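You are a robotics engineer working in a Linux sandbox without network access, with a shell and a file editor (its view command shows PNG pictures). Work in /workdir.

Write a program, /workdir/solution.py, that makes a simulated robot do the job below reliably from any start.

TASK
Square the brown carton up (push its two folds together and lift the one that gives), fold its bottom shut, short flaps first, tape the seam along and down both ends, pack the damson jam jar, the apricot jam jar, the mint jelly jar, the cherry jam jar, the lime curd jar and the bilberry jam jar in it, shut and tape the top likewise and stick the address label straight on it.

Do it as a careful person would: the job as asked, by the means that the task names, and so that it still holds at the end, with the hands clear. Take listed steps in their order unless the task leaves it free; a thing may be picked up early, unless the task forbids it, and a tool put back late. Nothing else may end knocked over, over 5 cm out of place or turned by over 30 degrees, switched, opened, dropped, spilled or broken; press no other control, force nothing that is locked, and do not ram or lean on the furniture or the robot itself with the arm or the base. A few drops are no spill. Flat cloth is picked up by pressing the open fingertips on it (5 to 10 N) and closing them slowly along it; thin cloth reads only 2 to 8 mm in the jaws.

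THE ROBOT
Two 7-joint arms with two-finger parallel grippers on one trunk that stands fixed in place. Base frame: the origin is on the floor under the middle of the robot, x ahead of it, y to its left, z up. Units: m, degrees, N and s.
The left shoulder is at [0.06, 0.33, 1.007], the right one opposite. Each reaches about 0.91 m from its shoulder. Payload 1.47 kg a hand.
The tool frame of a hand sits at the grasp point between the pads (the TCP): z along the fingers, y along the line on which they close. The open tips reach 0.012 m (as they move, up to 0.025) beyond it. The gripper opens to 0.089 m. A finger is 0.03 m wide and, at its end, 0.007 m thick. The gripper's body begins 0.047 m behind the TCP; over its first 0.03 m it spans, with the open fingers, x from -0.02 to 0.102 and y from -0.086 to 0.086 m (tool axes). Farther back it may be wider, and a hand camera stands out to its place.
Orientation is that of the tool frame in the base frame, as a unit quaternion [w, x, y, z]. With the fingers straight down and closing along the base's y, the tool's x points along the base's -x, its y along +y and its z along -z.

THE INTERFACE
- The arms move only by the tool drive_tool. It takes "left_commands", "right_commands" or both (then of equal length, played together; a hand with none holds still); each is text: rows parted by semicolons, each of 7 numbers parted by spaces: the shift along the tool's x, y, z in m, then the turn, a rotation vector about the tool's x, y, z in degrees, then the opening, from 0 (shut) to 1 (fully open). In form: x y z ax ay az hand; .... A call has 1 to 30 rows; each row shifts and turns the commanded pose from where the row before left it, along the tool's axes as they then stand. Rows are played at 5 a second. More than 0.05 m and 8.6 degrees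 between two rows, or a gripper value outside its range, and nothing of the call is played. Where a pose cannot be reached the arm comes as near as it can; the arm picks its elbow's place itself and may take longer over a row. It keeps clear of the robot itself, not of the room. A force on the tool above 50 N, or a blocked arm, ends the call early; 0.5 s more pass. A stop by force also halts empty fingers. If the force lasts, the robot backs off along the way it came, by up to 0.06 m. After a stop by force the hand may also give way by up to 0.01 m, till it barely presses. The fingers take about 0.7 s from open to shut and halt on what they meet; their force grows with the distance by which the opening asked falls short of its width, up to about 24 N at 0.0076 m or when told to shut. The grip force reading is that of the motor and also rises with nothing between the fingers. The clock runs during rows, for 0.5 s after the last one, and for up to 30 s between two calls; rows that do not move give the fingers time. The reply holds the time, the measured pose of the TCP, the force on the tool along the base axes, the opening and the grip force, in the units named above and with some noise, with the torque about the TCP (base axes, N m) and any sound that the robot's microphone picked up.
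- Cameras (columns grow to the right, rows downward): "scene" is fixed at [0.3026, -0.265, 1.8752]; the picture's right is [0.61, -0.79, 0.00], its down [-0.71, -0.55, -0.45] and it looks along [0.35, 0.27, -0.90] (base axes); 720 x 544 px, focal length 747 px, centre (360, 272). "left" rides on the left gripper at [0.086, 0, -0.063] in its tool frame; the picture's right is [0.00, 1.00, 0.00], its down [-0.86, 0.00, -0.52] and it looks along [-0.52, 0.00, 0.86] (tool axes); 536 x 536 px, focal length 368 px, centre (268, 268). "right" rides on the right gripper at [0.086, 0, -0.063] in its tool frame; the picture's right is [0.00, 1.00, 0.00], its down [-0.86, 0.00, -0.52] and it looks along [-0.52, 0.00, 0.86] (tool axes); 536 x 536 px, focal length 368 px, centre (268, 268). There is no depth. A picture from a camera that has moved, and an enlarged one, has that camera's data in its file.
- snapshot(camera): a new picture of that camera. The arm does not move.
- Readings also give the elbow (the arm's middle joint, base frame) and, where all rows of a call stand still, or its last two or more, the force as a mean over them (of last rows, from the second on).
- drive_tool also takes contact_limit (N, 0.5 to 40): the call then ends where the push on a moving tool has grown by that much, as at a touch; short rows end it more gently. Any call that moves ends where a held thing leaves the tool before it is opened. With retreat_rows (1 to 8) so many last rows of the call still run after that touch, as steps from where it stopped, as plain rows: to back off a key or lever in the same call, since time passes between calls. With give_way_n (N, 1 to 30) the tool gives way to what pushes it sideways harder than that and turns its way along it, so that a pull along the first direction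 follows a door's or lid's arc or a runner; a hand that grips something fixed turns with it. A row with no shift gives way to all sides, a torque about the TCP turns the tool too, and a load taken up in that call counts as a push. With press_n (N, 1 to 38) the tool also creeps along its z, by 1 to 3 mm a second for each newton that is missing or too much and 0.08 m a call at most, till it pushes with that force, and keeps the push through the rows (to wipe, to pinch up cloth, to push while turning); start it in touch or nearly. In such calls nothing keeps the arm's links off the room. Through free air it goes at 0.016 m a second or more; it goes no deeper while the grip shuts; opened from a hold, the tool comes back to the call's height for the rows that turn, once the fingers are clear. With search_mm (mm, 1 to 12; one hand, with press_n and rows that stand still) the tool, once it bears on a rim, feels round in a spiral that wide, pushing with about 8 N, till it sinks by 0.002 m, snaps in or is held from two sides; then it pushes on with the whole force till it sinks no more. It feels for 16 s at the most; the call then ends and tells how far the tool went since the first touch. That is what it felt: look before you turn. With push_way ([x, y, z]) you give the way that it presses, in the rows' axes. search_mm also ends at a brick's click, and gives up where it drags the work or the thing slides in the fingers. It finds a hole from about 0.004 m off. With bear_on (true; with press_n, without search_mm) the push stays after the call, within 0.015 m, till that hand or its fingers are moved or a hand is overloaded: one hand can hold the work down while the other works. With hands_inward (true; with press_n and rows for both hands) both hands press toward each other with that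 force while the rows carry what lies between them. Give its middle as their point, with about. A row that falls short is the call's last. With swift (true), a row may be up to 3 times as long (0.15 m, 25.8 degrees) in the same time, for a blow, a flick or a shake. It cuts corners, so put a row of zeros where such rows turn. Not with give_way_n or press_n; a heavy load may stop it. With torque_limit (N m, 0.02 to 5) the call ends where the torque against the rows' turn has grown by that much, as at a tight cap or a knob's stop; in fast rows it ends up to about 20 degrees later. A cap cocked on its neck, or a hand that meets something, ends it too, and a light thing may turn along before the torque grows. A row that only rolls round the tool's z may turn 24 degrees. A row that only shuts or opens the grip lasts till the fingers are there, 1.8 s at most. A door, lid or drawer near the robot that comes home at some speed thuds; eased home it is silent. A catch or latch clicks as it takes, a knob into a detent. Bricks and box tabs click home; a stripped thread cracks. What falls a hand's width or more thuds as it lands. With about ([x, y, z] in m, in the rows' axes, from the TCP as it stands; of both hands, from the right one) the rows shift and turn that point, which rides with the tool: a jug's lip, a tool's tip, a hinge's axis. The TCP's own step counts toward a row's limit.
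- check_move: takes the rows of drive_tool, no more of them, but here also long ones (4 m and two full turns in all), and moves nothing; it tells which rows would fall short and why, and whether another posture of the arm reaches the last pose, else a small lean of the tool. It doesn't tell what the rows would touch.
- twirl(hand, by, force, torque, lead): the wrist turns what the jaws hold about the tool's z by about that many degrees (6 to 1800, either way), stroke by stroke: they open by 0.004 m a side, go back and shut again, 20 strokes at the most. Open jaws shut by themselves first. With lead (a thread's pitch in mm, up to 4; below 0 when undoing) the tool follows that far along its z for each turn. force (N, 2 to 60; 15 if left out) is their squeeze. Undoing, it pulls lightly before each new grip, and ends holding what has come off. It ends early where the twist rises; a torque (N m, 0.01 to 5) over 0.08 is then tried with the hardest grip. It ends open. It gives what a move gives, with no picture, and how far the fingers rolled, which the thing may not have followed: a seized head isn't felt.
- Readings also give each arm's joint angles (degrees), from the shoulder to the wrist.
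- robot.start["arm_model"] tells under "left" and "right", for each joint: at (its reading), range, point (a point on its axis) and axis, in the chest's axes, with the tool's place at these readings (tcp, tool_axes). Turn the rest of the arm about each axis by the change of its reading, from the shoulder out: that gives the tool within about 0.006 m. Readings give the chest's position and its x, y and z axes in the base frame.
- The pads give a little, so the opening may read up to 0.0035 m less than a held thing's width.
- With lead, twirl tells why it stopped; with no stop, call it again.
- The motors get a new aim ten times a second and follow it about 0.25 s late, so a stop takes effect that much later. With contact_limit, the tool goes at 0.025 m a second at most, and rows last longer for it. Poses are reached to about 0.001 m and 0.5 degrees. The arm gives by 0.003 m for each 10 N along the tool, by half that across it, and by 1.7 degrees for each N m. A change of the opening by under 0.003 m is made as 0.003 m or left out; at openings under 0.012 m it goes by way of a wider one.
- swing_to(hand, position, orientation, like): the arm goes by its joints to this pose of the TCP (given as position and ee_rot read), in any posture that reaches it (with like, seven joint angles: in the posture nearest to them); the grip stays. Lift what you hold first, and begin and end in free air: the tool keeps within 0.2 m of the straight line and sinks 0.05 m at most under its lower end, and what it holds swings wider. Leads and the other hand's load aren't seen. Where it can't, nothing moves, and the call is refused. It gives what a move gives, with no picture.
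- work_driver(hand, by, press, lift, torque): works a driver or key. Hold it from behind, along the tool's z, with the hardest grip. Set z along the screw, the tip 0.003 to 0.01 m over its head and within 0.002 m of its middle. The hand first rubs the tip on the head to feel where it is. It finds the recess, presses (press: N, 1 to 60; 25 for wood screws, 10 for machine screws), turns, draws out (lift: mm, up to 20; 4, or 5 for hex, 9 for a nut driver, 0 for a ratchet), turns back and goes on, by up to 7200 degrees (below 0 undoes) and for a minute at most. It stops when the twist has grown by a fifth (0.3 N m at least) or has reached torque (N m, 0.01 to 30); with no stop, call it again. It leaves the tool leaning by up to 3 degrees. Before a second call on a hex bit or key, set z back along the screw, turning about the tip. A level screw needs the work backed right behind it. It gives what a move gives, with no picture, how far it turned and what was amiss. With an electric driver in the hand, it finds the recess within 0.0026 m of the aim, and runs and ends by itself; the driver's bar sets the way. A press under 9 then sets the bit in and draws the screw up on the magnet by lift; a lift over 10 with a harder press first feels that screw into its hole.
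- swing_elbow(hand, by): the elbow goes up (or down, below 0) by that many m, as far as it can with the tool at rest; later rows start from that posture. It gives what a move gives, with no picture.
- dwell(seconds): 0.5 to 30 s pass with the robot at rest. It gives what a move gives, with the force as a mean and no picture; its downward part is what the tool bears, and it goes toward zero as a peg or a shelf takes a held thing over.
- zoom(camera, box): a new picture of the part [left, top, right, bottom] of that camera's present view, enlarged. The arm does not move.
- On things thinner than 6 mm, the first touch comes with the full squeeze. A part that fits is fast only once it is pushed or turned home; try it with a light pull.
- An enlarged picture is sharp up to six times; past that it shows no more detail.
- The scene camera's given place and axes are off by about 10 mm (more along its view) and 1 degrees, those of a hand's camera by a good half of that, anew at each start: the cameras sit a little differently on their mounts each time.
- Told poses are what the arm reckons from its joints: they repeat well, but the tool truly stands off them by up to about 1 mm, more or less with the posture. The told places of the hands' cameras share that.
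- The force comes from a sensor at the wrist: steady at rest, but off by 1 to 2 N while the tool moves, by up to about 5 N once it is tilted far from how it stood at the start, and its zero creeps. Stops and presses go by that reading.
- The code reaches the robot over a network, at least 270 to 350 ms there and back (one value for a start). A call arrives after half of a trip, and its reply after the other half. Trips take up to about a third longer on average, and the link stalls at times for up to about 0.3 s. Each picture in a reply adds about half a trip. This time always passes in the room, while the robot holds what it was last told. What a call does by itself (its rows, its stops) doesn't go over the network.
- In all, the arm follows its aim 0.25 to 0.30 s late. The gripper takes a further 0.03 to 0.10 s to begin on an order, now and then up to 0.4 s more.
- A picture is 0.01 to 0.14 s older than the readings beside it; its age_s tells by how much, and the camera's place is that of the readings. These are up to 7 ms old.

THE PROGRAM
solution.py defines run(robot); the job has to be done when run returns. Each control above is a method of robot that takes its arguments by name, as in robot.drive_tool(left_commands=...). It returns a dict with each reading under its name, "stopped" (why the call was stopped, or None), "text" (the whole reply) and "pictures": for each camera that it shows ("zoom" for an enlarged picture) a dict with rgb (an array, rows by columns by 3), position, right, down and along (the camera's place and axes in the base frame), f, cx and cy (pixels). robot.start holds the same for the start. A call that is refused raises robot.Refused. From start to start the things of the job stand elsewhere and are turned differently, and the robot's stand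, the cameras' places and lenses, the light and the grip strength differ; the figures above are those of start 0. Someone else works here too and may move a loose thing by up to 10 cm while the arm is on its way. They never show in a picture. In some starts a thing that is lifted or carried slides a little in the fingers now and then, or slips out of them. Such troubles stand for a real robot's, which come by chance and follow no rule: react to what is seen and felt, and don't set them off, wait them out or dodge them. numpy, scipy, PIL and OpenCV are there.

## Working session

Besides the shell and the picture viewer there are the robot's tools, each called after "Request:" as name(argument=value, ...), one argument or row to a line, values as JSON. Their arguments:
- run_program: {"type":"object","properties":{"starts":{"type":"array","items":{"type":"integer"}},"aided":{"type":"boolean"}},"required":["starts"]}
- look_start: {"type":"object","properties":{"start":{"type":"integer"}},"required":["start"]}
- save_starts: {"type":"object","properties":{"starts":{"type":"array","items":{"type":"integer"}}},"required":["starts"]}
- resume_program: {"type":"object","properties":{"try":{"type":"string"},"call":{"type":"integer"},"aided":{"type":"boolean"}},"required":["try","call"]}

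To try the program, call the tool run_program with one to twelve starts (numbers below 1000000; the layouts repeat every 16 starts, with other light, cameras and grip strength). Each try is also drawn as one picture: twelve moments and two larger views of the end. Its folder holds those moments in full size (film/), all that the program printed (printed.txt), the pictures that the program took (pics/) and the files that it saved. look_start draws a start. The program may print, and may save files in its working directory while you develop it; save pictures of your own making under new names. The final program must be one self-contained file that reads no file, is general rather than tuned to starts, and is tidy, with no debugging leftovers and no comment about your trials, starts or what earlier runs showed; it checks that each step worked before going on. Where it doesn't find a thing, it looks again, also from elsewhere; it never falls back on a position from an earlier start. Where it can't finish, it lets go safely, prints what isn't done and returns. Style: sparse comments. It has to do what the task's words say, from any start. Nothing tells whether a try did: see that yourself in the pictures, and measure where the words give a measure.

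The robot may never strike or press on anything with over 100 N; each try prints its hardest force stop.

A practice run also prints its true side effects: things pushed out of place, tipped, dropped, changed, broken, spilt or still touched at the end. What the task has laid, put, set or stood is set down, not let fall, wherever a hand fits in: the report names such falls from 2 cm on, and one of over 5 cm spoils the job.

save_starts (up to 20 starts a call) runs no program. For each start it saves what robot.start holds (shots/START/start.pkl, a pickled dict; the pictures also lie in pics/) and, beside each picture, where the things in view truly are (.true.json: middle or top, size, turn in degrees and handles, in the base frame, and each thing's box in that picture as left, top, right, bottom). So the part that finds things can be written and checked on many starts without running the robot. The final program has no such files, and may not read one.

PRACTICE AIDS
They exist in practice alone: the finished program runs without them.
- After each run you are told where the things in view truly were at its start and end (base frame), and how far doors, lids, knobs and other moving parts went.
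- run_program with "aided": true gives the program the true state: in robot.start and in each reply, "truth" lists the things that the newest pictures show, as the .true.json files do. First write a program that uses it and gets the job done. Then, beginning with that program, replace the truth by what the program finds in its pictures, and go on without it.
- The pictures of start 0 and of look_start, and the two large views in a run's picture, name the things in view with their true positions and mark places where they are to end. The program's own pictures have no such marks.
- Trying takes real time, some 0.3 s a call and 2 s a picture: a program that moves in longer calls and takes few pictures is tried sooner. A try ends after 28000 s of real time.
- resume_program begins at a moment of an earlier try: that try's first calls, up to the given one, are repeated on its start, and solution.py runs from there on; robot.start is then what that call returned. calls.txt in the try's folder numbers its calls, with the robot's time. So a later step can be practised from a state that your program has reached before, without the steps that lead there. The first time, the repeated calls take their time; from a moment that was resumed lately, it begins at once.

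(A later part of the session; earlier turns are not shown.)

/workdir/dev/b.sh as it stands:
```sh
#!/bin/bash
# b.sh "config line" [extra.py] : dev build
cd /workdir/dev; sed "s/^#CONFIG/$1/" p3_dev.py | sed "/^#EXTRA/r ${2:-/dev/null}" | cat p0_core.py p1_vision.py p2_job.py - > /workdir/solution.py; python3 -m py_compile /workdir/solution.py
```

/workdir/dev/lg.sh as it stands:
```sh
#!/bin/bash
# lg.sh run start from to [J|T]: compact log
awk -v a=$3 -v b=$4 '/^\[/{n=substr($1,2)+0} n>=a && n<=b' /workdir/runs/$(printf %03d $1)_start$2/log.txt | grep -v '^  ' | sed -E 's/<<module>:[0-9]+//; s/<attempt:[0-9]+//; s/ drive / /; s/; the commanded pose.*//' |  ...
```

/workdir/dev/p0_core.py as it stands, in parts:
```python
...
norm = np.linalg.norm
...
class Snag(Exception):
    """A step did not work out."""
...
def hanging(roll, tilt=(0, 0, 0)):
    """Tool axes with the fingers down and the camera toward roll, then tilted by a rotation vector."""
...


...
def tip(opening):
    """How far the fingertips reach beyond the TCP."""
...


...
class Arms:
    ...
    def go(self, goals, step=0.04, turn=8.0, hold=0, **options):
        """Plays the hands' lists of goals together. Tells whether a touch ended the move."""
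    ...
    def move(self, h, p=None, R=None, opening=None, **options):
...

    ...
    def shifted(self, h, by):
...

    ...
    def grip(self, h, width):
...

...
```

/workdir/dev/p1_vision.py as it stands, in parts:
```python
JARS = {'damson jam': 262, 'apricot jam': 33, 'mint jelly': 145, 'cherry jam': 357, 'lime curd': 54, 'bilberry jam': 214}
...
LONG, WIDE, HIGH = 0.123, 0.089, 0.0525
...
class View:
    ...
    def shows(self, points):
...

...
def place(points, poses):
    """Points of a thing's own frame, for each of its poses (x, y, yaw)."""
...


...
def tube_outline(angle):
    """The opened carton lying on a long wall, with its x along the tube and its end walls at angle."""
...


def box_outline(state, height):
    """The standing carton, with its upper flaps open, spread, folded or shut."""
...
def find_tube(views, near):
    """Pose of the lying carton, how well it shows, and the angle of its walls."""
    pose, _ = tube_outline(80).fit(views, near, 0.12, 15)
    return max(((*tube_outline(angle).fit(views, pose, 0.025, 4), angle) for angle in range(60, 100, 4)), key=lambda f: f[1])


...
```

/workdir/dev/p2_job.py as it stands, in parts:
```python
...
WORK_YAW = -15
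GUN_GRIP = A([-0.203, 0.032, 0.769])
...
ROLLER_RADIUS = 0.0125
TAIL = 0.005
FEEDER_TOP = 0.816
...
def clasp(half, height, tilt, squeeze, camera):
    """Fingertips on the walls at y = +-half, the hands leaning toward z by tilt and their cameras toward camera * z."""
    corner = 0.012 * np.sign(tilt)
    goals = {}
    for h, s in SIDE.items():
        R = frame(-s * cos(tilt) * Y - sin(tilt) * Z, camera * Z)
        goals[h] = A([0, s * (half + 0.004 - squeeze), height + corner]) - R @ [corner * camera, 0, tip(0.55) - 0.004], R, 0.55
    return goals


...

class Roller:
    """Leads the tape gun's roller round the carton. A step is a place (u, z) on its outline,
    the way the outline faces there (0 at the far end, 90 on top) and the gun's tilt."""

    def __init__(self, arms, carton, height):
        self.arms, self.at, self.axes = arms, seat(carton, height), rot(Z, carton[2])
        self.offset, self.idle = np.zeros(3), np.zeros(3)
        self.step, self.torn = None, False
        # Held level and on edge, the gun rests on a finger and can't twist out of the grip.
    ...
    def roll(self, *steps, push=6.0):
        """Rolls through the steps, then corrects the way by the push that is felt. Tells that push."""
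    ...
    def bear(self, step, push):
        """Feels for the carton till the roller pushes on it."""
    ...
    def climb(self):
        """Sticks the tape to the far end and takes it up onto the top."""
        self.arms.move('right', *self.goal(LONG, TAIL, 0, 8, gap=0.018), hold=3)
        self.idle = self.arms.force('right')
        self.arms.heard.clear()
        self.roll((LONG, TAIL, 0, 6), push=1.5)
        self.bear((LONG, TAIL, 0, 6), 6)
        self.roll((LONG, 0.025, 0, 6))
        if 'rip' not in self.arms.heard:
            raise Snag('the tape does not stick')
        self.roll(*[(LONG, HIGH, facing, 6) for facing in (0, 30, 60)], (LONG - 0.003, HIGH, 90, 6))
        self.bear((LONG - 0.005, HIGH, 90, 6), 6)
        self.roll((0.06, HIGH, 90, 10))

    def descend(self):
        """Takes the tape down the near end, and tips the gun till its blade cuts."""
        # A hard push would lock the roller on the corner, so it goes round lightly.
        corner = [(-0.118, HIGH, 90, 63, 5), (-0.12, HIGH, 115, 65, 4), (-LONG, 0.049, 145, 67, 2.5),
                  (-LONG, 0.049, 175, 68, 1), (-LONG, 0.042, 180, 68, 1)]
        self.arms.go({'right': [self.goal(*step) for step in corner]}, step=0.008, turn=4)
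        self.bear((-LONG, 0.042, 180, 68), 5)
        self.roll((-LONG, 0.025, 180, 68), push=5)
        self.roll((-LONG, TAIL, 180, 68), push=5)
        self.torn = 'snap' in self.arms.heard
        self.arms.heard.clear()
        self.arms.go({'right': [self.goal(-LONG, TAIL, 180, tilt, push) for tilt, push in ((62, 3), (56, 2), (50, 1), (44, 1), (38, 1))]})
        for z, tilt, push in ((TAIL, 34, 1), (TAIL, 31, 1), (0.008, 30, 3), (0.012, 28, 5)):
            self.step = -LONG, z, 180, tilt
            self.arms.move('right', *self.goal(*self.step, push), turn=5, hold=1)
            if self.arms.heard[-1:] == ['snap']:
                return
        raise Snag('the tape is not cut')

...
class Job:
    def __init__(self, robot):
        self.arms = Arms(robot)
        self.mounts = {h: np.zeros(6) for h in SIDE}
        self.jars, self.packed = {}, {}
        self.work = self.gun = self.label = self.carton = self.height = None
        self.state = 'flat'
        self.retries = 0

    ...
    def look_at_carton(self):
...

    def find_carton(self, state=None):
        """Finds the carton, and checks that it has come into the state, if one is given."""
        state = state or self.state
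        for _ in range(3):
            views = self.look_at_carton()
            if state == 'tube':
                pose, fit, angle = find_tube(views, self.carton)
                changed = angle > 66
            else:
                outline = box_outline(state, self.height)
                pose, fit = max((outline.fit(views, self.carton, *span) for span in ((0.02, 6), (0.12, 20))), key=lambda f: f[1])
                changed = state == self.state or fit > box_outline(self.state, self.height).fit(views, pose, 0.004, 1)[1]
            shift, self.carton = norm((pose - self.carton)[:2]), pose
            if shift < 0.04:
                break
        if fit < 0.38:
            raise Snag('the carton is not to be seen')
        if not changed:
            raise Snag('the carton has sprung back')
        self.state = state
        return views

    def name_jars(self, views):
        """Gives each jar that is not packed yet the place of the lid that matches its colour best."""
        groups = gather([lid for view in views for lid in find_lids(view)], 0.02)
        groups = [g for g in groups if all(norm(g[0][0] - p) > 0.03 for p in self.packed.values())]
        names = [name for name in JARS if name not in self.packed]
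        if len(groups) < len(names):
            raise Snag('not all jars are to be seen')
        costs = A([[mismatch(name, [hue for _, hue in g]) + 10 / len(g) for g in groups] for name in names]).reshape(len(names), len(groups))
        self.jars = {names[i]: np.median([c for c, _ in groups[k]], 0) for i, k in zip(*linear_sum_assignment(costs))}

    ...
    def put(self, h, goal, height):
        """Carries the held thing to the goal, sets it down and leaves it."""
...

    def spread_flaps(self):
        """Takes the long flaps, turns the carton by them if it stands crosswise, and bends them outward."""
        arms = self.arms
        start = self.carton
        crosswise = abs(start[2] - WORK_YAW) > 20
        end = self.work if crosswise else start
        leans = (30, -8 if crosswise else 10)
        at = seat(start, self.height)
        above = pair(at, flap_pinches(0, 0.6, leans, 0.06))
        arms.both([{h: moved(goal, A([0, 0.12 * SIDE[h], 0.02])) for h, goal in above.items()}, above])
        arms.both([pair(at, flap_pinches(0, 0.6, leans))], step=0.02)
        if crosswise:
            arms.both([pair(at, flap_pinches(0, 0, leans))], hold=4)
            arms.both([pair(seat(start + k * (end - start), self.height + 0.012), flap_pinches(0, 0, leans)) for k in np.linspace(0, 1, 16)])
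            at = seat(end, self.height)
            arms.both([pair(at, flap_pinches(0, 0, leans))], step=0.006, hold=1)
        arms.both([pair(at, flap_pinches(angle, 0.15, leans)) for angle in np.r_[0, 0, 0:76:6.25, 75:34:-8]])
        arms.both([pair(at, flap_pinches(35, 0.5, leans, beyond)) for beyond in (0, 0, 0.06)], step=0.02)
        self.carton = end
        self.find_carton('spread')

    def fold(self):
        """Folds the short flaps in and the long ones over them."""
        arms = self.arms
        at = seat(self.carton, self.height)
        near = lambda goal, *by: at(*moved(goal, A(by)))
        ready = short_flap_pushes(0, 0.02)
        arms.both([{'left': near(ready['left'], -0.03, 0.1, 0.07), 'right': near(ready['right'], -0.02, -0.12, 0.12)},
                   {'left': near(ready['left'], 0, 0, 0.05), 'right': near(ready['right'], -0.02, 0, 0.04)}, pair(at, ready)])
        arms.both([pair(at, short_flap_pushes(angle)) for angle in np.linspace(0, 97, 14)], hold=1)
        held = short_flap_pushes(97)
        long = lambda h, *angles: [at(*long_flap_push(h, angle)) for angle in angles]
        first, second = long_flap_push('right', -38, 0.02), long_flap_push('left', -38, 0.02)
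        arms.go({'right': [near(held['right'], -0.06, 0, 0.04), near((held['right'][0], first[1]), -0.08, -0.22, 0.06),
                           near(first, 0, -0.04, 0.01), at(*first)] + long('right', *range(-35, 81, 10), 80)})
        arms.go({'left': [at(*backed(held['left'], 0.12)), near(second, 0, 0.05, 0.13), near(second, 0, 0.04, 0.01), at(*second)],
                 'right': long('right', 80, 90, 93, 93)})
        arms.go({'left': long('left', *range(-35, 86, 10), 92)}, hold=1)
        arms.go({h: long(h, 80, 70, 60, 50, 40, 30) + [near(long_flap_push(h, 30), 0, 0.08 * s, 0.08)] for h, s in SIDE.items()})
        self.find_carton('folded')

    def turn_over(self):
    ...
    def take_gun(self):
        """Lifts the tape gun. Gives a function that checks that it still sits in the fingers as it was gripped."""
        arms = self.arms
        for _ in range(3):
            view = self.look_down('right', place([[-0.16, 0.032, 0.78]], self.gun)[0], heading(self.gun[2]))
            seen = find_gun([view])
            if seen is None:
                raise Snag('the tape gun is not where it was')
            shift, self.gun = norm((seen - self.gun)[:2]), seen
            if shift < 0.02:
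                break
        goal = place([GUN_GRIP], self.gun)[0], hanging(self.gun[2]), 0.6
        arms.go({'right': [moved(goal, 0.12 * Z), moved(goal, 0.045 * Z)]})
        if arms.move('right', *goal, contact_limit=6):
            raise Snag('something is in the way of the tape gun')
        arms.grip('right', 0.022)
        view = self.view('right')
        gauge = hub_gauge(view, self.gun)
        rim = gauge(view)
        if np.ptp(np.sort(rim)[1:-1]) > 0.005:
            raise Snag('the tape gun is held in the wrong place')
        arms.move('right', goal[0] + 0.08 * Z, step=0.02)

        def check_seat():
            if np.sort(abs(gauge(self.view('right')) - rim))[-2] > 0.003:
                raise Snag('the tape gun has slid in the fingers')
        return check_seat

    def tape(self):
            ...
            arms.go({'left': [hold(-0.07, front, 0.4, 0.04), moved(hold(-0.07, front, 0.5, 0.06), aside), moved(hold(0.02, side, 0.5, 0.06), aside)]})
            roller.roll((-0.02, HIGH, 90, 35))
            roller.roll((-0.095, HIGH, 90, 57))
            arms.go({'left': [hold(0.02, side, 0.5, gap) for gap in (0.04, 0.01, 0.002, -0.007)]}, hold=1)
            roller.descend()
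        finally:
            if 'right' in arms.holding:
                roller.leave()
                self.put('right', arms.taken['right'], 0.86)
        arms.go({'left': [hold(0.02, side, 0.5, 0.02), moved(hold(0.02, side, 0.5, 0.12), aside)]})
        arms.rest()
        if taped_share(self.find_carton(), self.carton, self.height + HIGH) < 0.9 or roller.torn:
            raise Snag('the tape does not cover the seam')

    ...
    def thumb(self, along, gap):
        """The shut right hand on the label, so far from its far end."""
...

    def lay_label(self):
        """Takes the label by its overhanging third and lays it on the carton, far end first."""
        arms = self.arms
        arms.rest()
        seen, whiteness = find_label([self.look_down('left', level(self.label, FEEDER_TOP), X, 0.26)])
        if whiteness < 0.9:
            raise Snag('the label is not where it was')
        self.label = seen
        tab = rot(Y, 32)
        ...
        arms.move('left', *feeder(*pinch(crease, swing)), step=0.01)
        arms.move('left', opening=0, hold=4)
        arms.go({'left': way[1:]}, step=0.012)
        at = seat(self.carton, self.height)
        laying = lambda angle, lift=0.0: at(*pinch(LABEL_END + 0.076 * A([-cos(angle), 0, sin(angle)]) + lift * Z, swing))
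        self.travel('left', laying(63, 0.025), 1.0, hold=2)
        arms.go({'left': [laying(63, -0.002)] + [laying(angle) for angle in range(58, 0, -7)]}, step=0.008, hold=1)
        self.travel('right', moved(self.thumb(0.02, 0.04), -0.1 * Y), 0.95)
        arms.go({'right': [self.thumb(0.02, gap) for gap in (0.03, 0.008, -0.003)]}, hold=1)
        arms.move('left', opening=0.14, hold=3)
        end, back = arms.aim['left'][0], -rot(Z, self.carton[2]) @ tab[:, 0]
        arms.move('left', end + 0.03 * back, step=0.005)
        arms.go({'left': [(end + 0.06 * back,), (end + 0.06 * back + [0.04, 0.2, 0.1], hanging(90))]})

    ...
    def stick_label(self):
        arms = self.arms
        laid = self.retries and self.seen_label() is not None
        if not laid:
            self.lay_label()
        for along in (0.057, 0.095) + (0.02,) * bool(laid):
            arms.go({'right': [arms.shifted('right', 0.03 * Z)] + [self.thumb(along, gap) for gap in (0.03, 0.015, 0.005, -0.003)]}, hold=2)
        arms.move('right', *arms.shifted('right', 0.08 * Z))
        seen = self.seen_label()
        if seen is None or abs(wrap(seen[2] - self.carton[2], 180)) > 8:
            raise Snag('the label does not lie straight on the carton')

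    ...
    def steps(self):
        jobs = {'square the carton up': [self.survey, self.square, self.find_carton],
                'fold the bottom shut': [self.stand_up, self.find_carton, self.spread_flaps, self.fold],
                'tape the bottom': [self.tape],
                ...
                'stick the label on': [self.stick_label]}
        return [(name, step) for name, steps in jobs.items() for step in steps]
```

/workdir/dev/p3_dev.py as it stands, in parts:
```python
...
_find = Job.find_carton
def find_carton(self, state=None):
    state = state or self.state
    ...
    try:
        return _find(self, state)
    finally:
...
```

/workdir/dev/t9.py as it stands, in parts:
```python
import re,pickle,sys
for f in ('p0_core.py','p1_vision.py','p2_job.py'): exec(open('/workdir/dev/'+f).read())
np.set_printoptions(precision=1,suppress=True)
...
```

```bash
cd /workdir/dev; ./lg.sh 51 10 358 400 T | cut -c1-240; tail -5 ../runs/051_start10/log.txt | cut -c1-200; ls ../runs/051_start10; ./lg.sh 51 28 140 152 T | cut -c1-220
```

```text
[358 t=910] look_down:935<take_gun:1337 | R 0.570 -0.450 0.982 F(1.3 1.2 1.6) T(-0.17 0.29 -0.12) o=88.4 
[359 t=910] snaps look_down:936<take_gun:1337 right Bt=45 Bw=89 Ft=51 Rt=88 Rw=91 in [0.553, 0.013, 0.748] yaw 165.0 tilt 90
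VISION find_gun [ 0.773 -0.483 -0.5  ]
[360 t=913] take_gun:1345<tape:1369 | R 0.570 -0.451 0.815 F(0.8 0.8 0.7) T(-0.11 0.12 -0.02) o=53.0 
[361 t=916] take_gun:1346<tape:1369 | R 0.569 -0.451 0.769 F(1.0 0.5 0.4) T(-0.08 0.15 -0.02) o=53.0 
[362 t=918] grip:248<take_gun:1348 | R 0.569 -0.450 0.769 F(-0.3 1.1 2.4) T(-0.10 0.38 0.04) o=21.8 
[363 t=918] snaps take_gun:1349<tape:1369 right Bt=45 Bw=89 Fb=90 Ft=51 Rt=88 in [0.553, 0.013, 0.748] yaw 165.0 tilt 90
HUB0 -3.6 -3.2 -3.0 -2.6 -2.0 -1.8 -2.4
HUB 0.0
[364 t=920] take_gun:1354<tape:1369 | R 0.569 -0.451 0.849 F(0.9 0.7 -3.9) T(-0.19 0.50 -0.02) o=21.8 
[365 t=922] tape:1371 | R 0.551 -0.359 0.898 F(2.3 1.4 0.4) T(-0.18 0.26 0.16) o=5.4 stopped in row 6 (right hand): the held thing left the tool
SNAG ('a thing slipped out of the right hand',) check_holds 219
[366 t=924] let_go:1461 | L 0.420 0.330 1.120 F(0.3 0.2 -0.2) T(-0.03 0.03 0.00) o=88.7 | R 0.550 -0.359 0.897 F(2.0 1.5 0.5) T(-0.20 0.22 0.13) o=18.4 
[367 t=926] let_go:1462 | L 0.420 0.330 1.240 F(0.2 0.2 -0.3) T(-0.04 0.03 0.01) o=88.7 | R 0.544 -0.386 1.007 F(2.0 1.3 -0.3) T(-0.12 0.20 0.15) o=18.4 
[368 t=929] rest:260<let_go:1465 | L 0.420 0.330 1.120 F(0.2 0.2 -0.3) T(-0.03 0.03 0.00) o=88.7 | R 0.420 -0.330 1.120 F(1.2 0.7 0.4) T(-0.12 0.16 -0.03) o=88.7 
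[369 t=930] rest:260<look_round:917 | L 0.420 0.330 1.120 F(0.2 0.1 -0.2) T(-0.03 0.03 -0.01) o=88.7 | R 0.421 -0.330 1.120 F(0.7 0.4 0.2) T(-0.07 0.11 -0.02) o=88.7 
[370 t=934] look_round:926<survey:997 | L 0.592 0.474 1.115 F(0.5 0.1 -1.0) T(-0.12 0.06 -0.05) o=88.7 | R 0.578 -0.173 1.097 F(0.2 0.5 0.9) T(0.01 0.06 -0.06) o=88.7 
[371 t=934] snaps look_round:927<survey:997 left Bt=45 Fb=90 Ft=51 Lt=88 Lw=91 Rt=88 in [0.553, 0.013, 0.748] yaw 165.0
[372 t=934] snaps look_round:927<survey:997 right Bt=45 Ft=51 Lt=88 Lw=91 Rt=88 in [0.553, 0.013, 0.748] yaw 165.0 tilt 90
[373 t=938] look_round:926<survey:997 | L 0.456 0.282 1.170 F(-0.2 0.2 -0.7) T(-0.03 -0.08 -0.01) o=88.7 | R 0.557 -0.455 1.096 F(0.4 0.9 1.0) T(-0.03 0.10 -0.06) o=88.7 
[374 t=938] snaps look_round:927<survey:997 left Bt=45 Bw=89 Ft=51 Rt=88 Rw=91 in [0.553, 0.013, 0.748] yaw 165.0 tilt 90
[375 t=938] snaps look_round:927<survey:997 right Bt=45 Bw=89 Ft=51 Rt=88 Rw=91 in [0.553, 0.013, 0.748] yaw 165.0 tilt 90
[376 t=943] look_round:926<survey:997 | L 0.557 0.455 1.097 F(0.2 1.1 0.4) T(-0.18 0.03 0.00) o=88.7 | R 0.457 -0.283 1.169 F(1.8 1.4 1.4) T(-0.21 0.35 -0.13) o=88.7 
[377 t=943] snaps look_round:927<survey:997 left Bt=45 Ft=51 in [0.553, 0.013, 0.748] yaw 165.0
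[378 t=943] snaps look_round:927<survey:997 right Bt=45 Ft=51 in [0.553, 0.013, 0.748] yaw 165.0 tilt 90
[379 t=947] look_round:926<survey:997 | L 0.577 0.172 1.098 F(-0.1 1.0 0.5) T(-0.19 0.00 -0.01) o=88.7 | R 0.593 -0.474 1.113 F(2.1 1.6 -0.6) T(-0.09 0.22 0.19) o=88.7 
[380 t=947] snaps look_round:927<survey:997 left Bt=45 Bw=89 Ft=51 Lt=88 Lw=91 Rt=88 in [0.553, 0.013, 0.748] yaw 165.0 tilt 90
[381 t=947] snaps look_round:927<survey:997 right Bt=45 Bw=89 Ft=51 Lt=88 Lw=91 Rt=88 in [0.553, 0.013, 0.748] yaw 165.0 tilt 90
[382 t=952] rest:260<look_round:928 | L 0.419 0.330 1.120 F(0.3 -0.1 -0.8) T(-0.01 0.04 0.01) o=88.7 | R 0.420 -0.331 1.119 F(0.9 0.6 0.0) T(-0.11 0.16 -0.02) o=88.7 
[383 t=957] swing rest:265<look_round:928 | L 0.420 0.330 1.120 F(0.3 0.3 -0.5) T(-0.06 0.06 0.01) o=88.7 
[384 t=958] swing rest:265<look_round:928 | R 0.420 -0.330 1.120 F(1.2 0.7 0.3) T(-0.11 0.19 -0.03) o=88.7 
VISION find_gun [  0.739  -0.389 -33.   ]
VISION find_label [0.532 0.355 0.074 1.583]
[385 t=965] look_at_carton:941<find_carton:948 | L 0.477 0.255 0.993 F(1.2 0.5 -1.6) T(-0.25 -0.02 -0.18) o=88.7 | R 0.477 -0.229 0.994 F(2.8 2.4 0.3) T(-0.12 0.12 0.24) o=88.7 
[386 t=965] snaps look_at_carton:942<find_carton:948 left Bt=45 Bw=89 Ft=51 Rt=88 Rw=91 in [0.553, 0.013, 0.748] yaw 165.0 tilt 90
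[387 t=965] snaps look_at_carton:942<find_carton:948 right Bt=45 Bw=89 Ft=51 Rt=88 Rw=91 in [0.553, 0.013, 0.748] yaw 165.0 tilt 90
CARTON folded 387 2 height 0.7925 expected 0.555 0.013 -15.560 true 0.553 0.013 -15.000 err 1.1 2.2 -0.6
[388 t=973] rest:260<tape:1364 | L 0.420 0.330 1.120 F(0.5 0.1 -0.3) T(-0.03 0.07 0.01) o=88.7 | R 0.420 -0.331 1.120 F(0.9 0.8 0.1) T(-0.13 0.15 -0.02) o=88.7 
[389 t=975] look_down:935<take_gun:1337 | R 0.609 -0.282 0.989 F(0.9 1.0 0.9) T(-0.15 0.18 -0.09) o=88.7 
[390 t=975] snaps look_down:936<take_gun:1337 right Bt=45 Fb=90 Ft=51 Lb=90 Lt=88 Lw=91 in [0.553, 0.013, 0.748] yaw 165.0 tilt 90
VISION find_gun [  0.74  -0.39 -33.25]
[391 t=978] take_gun:1345<tape:1369 | R 0.588 -0.252 0.815 F(1.4 0.8 0.7) T(-0.12 0.20 -0.03) o=53.0 
[392 t=980] take_gun:1346<tape:1369 | R 0.588 -0.253 0.769 F(0.9 1.1 0.1) T(-0.17 0.16 -0.03) o=53.0 
[393 t=982] grip:248<take_gun:1348 | R 0.588 -0.253 0.769 F(-0.1 1.2 -0.2) T(-0.17 -0.05 0.05) o=22.1 
[394 t=982] snaps take_gun:1349<tape:1369 right Bb=90 Fb=90 Ft=51 Lb=90 Lt=88 Lw=91 in [0.553, 0.013, 0.748] yaw 165.0 tilt 90
HUB0 -2.6 -2.2 -1.8 -1.4 -1.2 -1.4 -1.0
HUB 0.0
[395 t=985] take_gun:1354<tape:1369 | R 0.587 -0.252 0.848 F(1.1 0.9 -3.9) T(-0.03 0.50 -0.03) o=22.1 
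[396 t=988] tape:1371 | R 0.530 -0.259 0.949 F(2.6 2.7 -4.1) T(0.09 0.36 0.22) o=22.1 
[397 t=988] snaps check_seat:1357<tape:1372 right Bt=45 Fb=90 Ft=51 Lt=88 Lw=91 Rt=88 in [0.553, 0.013, 0.748] yaw 165.0 gun [0.588, -0.275, 0.966] tilt 90 tilt 90
HUB 1.0
[398 t=991] tape:1373 | L 0.491 0.033 0.972 F(0.1 0.1 -0.8) T(-0.06 -0.06 -0.01) o=88.7 
[399 t=995] tape:1374 | L 0.486 0.033 0.873 F(-1.4 1.3 12.0) T(0.00 0.01 0.02) o=34.7 
[400 t=1000] come:835<tape:1375 | L 0.486 0.033 0.873 F(-0.7 1.6 12.4) T(0.06 -0.02 0.03) o=34.3 | R 0.693 -0.024 1.097 F(2.7 2.5 -4.1) T(0.05 0.16 0.26) o=22.1 
[490 t=1212] drive lay_label:1431<stick_label:1446 | L 0.476 0.090 0.885 F(1.2 0.1 -1.8) T(-0.22 -0.05 -0.14) o=11.9 J(113 -80 -89 156 38 -32 -2) 
[491 t=1215] drive lay_label:1432<stick_label:1446 | L 0.490 0.297 1.000 F(0.5 -0.2 -0.9) T(0.03 0.07 0.01) o=11.9 J(24 -9 -18 120 -3 68 97) 
[492 t=1218] drive stick_label:1448<attempt:1473 | R 0.545 0.046 0.869 F(0.9 -0.5 3.6) T(-0.13 0.27 0.06) o=0.0 J(25 25 11 107 16 34 37) 
[493 t=1220] drive stick_label:1448<attempt:1473 | R 0.508 0.056 0.869 F(1.2 -0.1 3.4) T(-0.16 0.33 0.09) o=0.0 J(27 20 12 113 16 32 39) 
[494 t=1221] drive stick_label:1449<attempt:1473 | R 0.508 0.056 0.947 F(2.0 0.6 0.0) T(-0.10 0.26 0.07) o=0.0 J(27 14 11 109 14 43 42) 
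log.txt
pics
printed.txt
solution.py
state_00.pkl
state_01.pkl
state_02.pkl
state_03.pkl
state_04.pkl
state_05.pkl
state_06.pkl
state_07.pkl
state_08.pkl
state_09.pkl
state_10.pkl
state_11.pkl
state_12.pkl
state_13.pkl
state_14.pkl
state_15.pkl
state_16.pkl
state_17.pkl
state_18.pkl
state_19.pkl
state_20.pkl
truth_004.json
truth_005.json
truth_007.json
truth_008.json
truth_010.json
truth_011.json
truth_013.json
truth_014.json
truth_019.json
truth_022.json
truth_025.json
truth_036.json
truth_045.json
truth_046.json
truth_048.json
truth_049.json
truth_051.json
truth_052.json
truth_054.json
truth_055.json
truth_060.json
truth_071.json
truth_082.json
truth_094.json
truth_108.json
truth_109.json
truth_111.json
truth_112.json
truth_114.json
truth_115.json
truth_117.json
truth_118.json
truth_132.json
truth_133.json
truth_144.json
truth_145.json
truth_154.json
truth_155.json
truth_164.json
truth_165.json
truth_169.json
truth_173.json
truth_176.json
truth_180.json
truth_200.json
truth_211.json
truth_212.json
truth_222.json
truth_223.json
truth_229.json
truth_230.json
truth_233.json
truth_243.json
truth_246.json
truth_256.json
truth_259.json
truth_269.json
truth_272.json
truth_282.json
truth_285.json
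truth_295.json
truth_298.json
truth_309.json
truth_310.json
truth_312.json
truth_313.json
truth_315.json
truth_316.json
truth_318.json
truth_319.json
truth_323.json
truth_324.json
truth_326.json
truth_336.json
truth_341.json
truth_343.json
truth_344.json
truth_353.json
truth_354.json
truth_359.json
truth_363.json
truth_371.json
truth_372.json
truth_374.json
truth_375.json
truth_377.json
truth_378.json
truth_380.json
truth_381.json
truth_386.json
truth_387.json
truth_390.json
truth_394.json
truth_397.json
truth_401.json
truth_403.json
truth_415.json
truth_416.json
truth_418.json
truth_419.json
truth_421.json
truth_422.json
truth_424.json
truth_425.json
truth_430.json
truth_431.json
truth_434.json
truth_438.json
truth_441.json
truth_445.json
truth_466.json
truth_476.json
truth_477.json
truth_480.json
[140 t=341] look_down:935<take_gun:1337 | R 0.567 -0.402 0.981 F(-0.5 0.5 0.6) T(-0.08 -0.01 -0.04) o=88.5 
[141 t=341] snaps look_down:936<take_gun:1337 right Bb=45 Bw=88 Fb=51 Ft=2 Lb=89 Lw=92 in [0.56, 0.014, 0.921] yaw -11.0 tilt 90
VISION find_gun [ 0.769 -0.435 -0.25 ]
[142 t=343] take_gun:1345<tape:1369 | R 0.565 -0.404 0.815 F(0.3 0.2 0.7) T(-0.05 0.04 -0.01) o=53.4 
[143 t=346] take_gun:1346<tape:1369 | R 0.565 -0.403 0.770 F(-0.1 0.1 0.0) T(-0.04 0.00 0.00) o=53.4 
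[144 t=348] grip:248<take_gun:1348 | R 0.565 -0.403 0.769 F(0.6 0.0 0.4) T(-0.14 0.21 -0.01) o=21.8 
[145 t=348] snaps take_gun:1349<tape:1369 right Bb=45 Bw=88 Ft=2 Lb=89 Lw=92 in [0.56, 0.014, 0.921] yaw -11.0 tilt 90
HUB0 -2.0 -0.8 0.2 0.6 1.2 1.8 1.4
HUB 0.0
[146 t=350] take_gun:1354<tape:1369 | R 0.564 -0.404 0.848 F(-0.1 0.0 -4.3) T(-0.11 0.37 0.00) o=21.8 
[147 t=354] tape:1371 | R 0.557 -0.259 0.950 F(1.7 0.6 -4.1) T(0.00 0.37 0.24) o=21.8 
[148 t=354] snaps check_seat:1357<tape:1372 right Fb=51 Ft=2 Lb=89 Rb=89 Rt=-0 Rw=92 in [0.56, 0.014, 0.921] yaw -11.0 gun [0.621, -0.265, 0.967] tilt 90 tilt 90
HUB 3.6
SNAG ('the tape gun has slid in the fingers',) check_seat 1358
[149 t=355] leave:894<leave:1597 | R 0.556 -0.258 0.950 F(1.6 0.6 -4.0) T(-0.01 0.37 0.23) o=21.8 
OFFSET 0.0 0.0 0.0 None
[150 t=355] snaps leave:1597<tape:1386 right Fb=51 Ft=2 Lb=89 Rb=89 Rt=-0 Rw=92 in [0.56, 0.014, 0.921] yaw -11.0 gun [0.621, -0.265, 0.968] tilt 90 tilt 90
HUB 3.8
[151 t=360] travel:1078<put:1118 | R 0.565 -0.403 0.859 F(0.0 0.1 -4.1) T(-0.13 0.38 0.00) o=21.8 
[152 t=361] set_down:1111<put:1119 | R 0.566 -0.404 0.799 F(0.1 0.2 -3.6) T(-0.14 0.35 0.00) o=21.8 
```

```bash
cd /workdir/dev
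python3 - <<'E'
s = open('p2_job.py').read()
def rep(a, b):
    global s
    assert s.count(a) == 1, (s.count(a), a)
    s = s.replace(a, b)
rep("R @ [corner * camera, 0, tip(0.55) - 0.004], R, 0.55", "R @ [corner * camera, 0, tip(0.3) - 0.004], R, 0.3")
rep("TAIL = 0.005", "TAIL = 0.007")
rep('''        self.roll(*[(LONG, HIGH, facing, 6) for facing in (0, 30, 60)], (LONG - 0.003, HIGH, 90, 6))
        self.bear((LONG - 0.005, HIGH, 90, 6), 6)
''', '''        self.roll(*[(LONG, HIGH, facing, 6) for facing in (0, 30, 60)])
        self.roll((LONG, HIGH, 90, 6), (0.106, HIGH, 90, 6))
        self.bear((0.1, HIGH, 90, 6), 6)
''')
rep('''        self.roll((-LONG, 0.025, 180, 68), push=5)
        self.roll((-LONG, TAIL, 180, 68), push=5)
        self.torn = 'snap' in self.arms.heard
''', '''        self.roll((-LONG, 0.02, 180, 68), push=5)
        self.torn = 'snap' in self.arms.heard
        self.roll((-LONG, TAIL, 180, 68), push=5)
''')
rep("((TAIL, 34, 1), (TAIL, 31, 1), (0.008, 30, 3), (0.012, 28, 5))", "((TAIL, 34, 1), (TAIL, 31, 1), (0.009, 30, 3), (0.012, 28, 5))")
# carton state
old = s[s.index("    def find_carton(self, state=None):"):s.index("    def name_jars(self, views):")]
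rep(old, '''    def find_carton(self):
        """Finds the carton in the state that it should be in. Gives the pictures."""
        for _ in range(3):
            views = self.look_at_carton()
            if self.state == 'tube':
                pose, fit = find_tube(views, self.carton)
            else:
                outline = box_outline(self.state, self.height)
                pose, fit = max((outline.fit(views, self.carton, *span) for span in ((0.02, 6), (0.12, 20))), key=lambda f: f[1])
            if fit < 0.38:
                raise Snag('the carton is not to be seen as it should be')
            shift, self.carton = norm((pose - self.carton)[:2]), pose
            if shift < 0.04:
                break
        return views

''')
rep('''        self.carton = end
        self.find_carton('spread')
''', '''        self.carton = end
''')
rep('''        self.find_carton('folded')
''', '')
rep('''    def spread_flaps(self):
        """Takes the long flaps, turns the carton by them if it stands crosswise, and bends them outward."""
        arms = self.arms
        start = self.carton
        crosswise = abs(start[2] - WORK_YAW) > 20
        end = self.work if crosswise else start
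        leans = (30, -8 if crosswise else 10)
''', '''    def bend(self, action, before, after):
        """Brings the flaps from one state into the next, and checks that they stay so."""
        if self.state == before:
            action()
            self.state = after
        views = self.find_carton()
        self.state = max((after, before), key=lambda state: box_outline(state, self.height).fit(views, self.carton, 0.004, 1)[1])
        if self.state == before:
            raise Snag('the flaps have sprung back')

    def spread_flaps(self):
        """Takes the long flaps, brings the carton to the work place by them, and bends them outward."""
        arms = self.arms
        start = self.carton
        astray = norm((start - self.work)[:2]) > 0.015 or abs(start[2] - WORK_YAW) > 5
        end = self.work if astray else start
        leans = (30, -8 if start[2] < -50 else 10)
''')
rep("        if crosswise:\n", "        if astray:\n")
old = s[s.index("        jobs = {'square"):s.index("        return [(name, step)")]
rep(old, '''        spread, fold = partial(self.bend, self.spread_flaps, 'open', 'spread'), partial(self.bend, self.fold, 'spread', 'folded')
        jobs = {'square the carton up': [self.survey, self.square, self.find_carton],
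                'fold the bottom shut': [self.stand_up, self.find_carton, spread, fold],
                'tape the bottom': [self.tape],
                'turn the carton over': [self.turn_over, self.find_carton, spread],
                **{'pack the %s jar' % name: [partial(self.pack, name)] for name in JARS},
                'shut the top': [self.check_packing, fold],
                'tape the top': [self.tape],
                'stick the label on': [self.stick_label]}
''')
# thumb
rep('''    def lay_label(self):''', '''    def press_label(self, along):
        arms = self.arms
        arms.go({'right': [self.thumb(along, gap) for gap in (0.03, 0.015, 0.006)]}, hold=1)
        if not arms.move('right', *self.thumb(along, -0.012), step=0.0015, contact_limit=4):
            raise Snag('the carton is not under the label')
        arms.move('right', *arms.shifted('right', -0.002 * Z))

    def lay_label(self):''')
rep("        arms.go({'right': [self.thumb(0.02, gap) for gap in (0.03, 0.008, -0.003)]}, hold=1)\n", "        self.press_label(0.02)\n")
rep('''            arms.go({'right': [arms.shifted('right', 0.03 * Z)] + [self.thumb(along, gap) for gap in (0.03, 0.015, 0.005, -0.003)]}, hold=2)
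''', '''            arms.move('right', *arms.shifted('right', 0.03 * Z))
            self.press_label(along)
''')
# gun home
rep("        self.work = self.gun = self.label = self.carton = self.height = None", "        self.work = self.gun = self.gun_home = self.label = self.carton = self.height = None")
rep('''        arms.grip('right', 0.022)
''', '''        arms.grip('right', 0.022)
        self.gun_home = self.gun_home or arms.taken['right']
''')
rep('''                self.put('right', arms.taken['right'], 0.86)
''', '''                self.put('right', self.gun_home, 0.86)
''')
open('p2_job.py', 'w').write(s)
v = open('p1_vision.py').read()
a = '''    """Pose of the lying carton, how well it shows, and the angle of its walls."""
    pose, _ = tube_outline(80).fit(views, near, 0.12, 15)
    return max(((*tube_outline(angle).fit(views, pose, 0.025, 4), angle) for angle in range(60, 100, 4)), key=lambda f: f[1])
'''
assert a in v
v = v.replace(a, '''    """Pose of the squared carton, which still lies, and how well it shows."""
    pose, _ = tube_outline(80).fit(views, near, 0.12, 15)
    return max((tube_outline(angle).fit(views, pose, 0.025, 4) for angle in range(68, 100, 4)), key=lambda f: f[1])
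''')
open('p1_vision.py', 'w').write(v)
d = open('p3_dev.py').read()
d = d.replace('''def find_carton(self, state=None):
    state = state or self.state
''', '''def find_carton(self):
    state = self.state
''').replace("return _find(self, state)", "return _find(self)")
open('p3_dev.py', 'w').write(d)
E
grep -h "VISION find_tube" ../runs/0{44,49,50,51}_*/log.txt | cut -c17-90; grep -h "CARTON tube" ../runs/0{49,50,51}_*/log.txt | cut -c30-
```

```text
 [ 5.555e-01 -9.882e-02  7.440e-02  5.908e-01  8.000e+01]
 [ 6.046e-01 -1.546e-01  6.200e-02  5.267e-01  8.000e+01]
 [ 5.533e-01 -5.355e-02  6.696e-01  5.400e-01  8.000e+01]
 [ 0.566 -0.111  1.24   0.487 80.   ]
 [ 5.594e-01 -5.478e-02 -1.234e-01  5.666e-01  8.400e+01]
 [ 5.600e-01 -6.571e-02  1.488e-01  5.669e-01  8.000e+01]
 [ 0.566 -0.115  0.223  0.543 80.   ]
 [ 0.601 -0.176  0.414  0.524 88.   ]
 [ 5.594e-01 -5.657e-02 -1.017e+00  5.760e-01  8.000e+01]
 [ 0.559 -0.106  0.149  0.546 80.   ]
 [ 5.578e-01 -7.600e-02 -1.903e-01  5.163e-01  8.400e+01]
 [ 0.6   -0.106  0.422  0.529 80.   ]
 [ 0.559 -0.155  0.806  0.592 80.   ]
 [ 5.641e-01 -7.590e-02  1.228e+00  5.258e-01  8.000e+01]
 [ 0.559 -0.121 -0.471  0.548 80.   ]
 [ 5.622e-01  1.128e-02 -2.570e-01  5.505e-01  8.400e+01]
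 [ 5.559e-01 -7.457e-02 -3.948e-01  5.386e-01  8.400e+01]
 [ 5.674e-01 -6.862e-02  2.480e+00  5.164e-01  8.000e+01]
 [ 0.603 -0.155  0.248  0.541 80.   ]
 [ 5.599e-01 -5.638e-02 -5.208e-01  6.313e-01  8.000e+01]
8 expected 0.555 -0.120 0.000 true 0.566 -0.100 0.000 err -0.2 -15.1 0.2
8 expected 0.597 -0.160 0.000 true 0.603 -0.145 0.000 err -2.0 -31.3 0.4
 expected 0.555 -0.059 0.000 true 0.560 -0.039 0.000 err -0.6 -17.6 -1.0
 expected 0.555 -0.108 0.000 true 0.558 -0.092 0.000 err 1.3 -14.1 0.1
8 expected 0.555 -0.069 0.000 true 0.556 -0.054 0.000 err 1.8 -22.0 -0.2
8 expected 0.600 -0.109 0.000 true 0.602 -0.092 0.000 err -1.7 -14.2 0.4
 expected 0.555 -0.157 0.000 true 0.558 -0.139 0.000 err 0.6 -16.0 0.8
8 expected 0.555 -0.072 0.000 true 0.565 -0.058 1.000 err -0.9 -17.7 0.2
8 expected 0.555 -0.120 0.000 true 0.562 -0.106 1.000 err -2.6 -15.0 -1.5
8 expected 0.555 0.010 0.000 true 0.564 0.028 1.000 err -1.8 -16.5 -1.3
8 expected 0.555 -0.069 0.000 true 0.556 -0.054 0.000 err -0.1 -20.6 -0.4
8 expected 0.555 -0.072 0.000 true 0.567 -0.051 1.000 err 0.4 -17.4 1.5
8 expected 0.597 -0.159 0.000 true 0.605 -0.139 0.000 err -2.0 -16.5 0.2
 expected 0.555 -0.060 0.000 true 0.559 -0.037 0.000 err 0.9 -19.4 -0.5
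```

```bash
cd /workdir/dev; python3 - <<'E'
s = open('p2_job.py').read()
def rep(a, b):
    global s
    assert s.count(a) == 1, (s.count(a), a)
    s = s.replace(a, b)
rep("        self.gun_home = self.gun_home or arms.taken['right']\n", "        self.gun_home = self.gun if self.gun_home is None else self.gun_home\n")
rep("                self.put('right', self.gun_home, 0.86)\n", "                self.gun = self.gun_home\n                self.put('right', gun_grip(self.gun), 0.86)\n")
rep("        goal = place([GUN_GRIP], self.gun)[0], hanging(self.gun[2]), 0.6\n", "        goal = *gun_grip(self.gun), 0.6\n")
rep("class Roller:", '''def gun_grip(gun):
    return place([GUN_GRIP], gun)[0], hanging(gun[2])


class Roller:''')
open('p2_job.py', 'w').write(s)
E
./b.sh "LAST=99"
```

```text
(no output)
```

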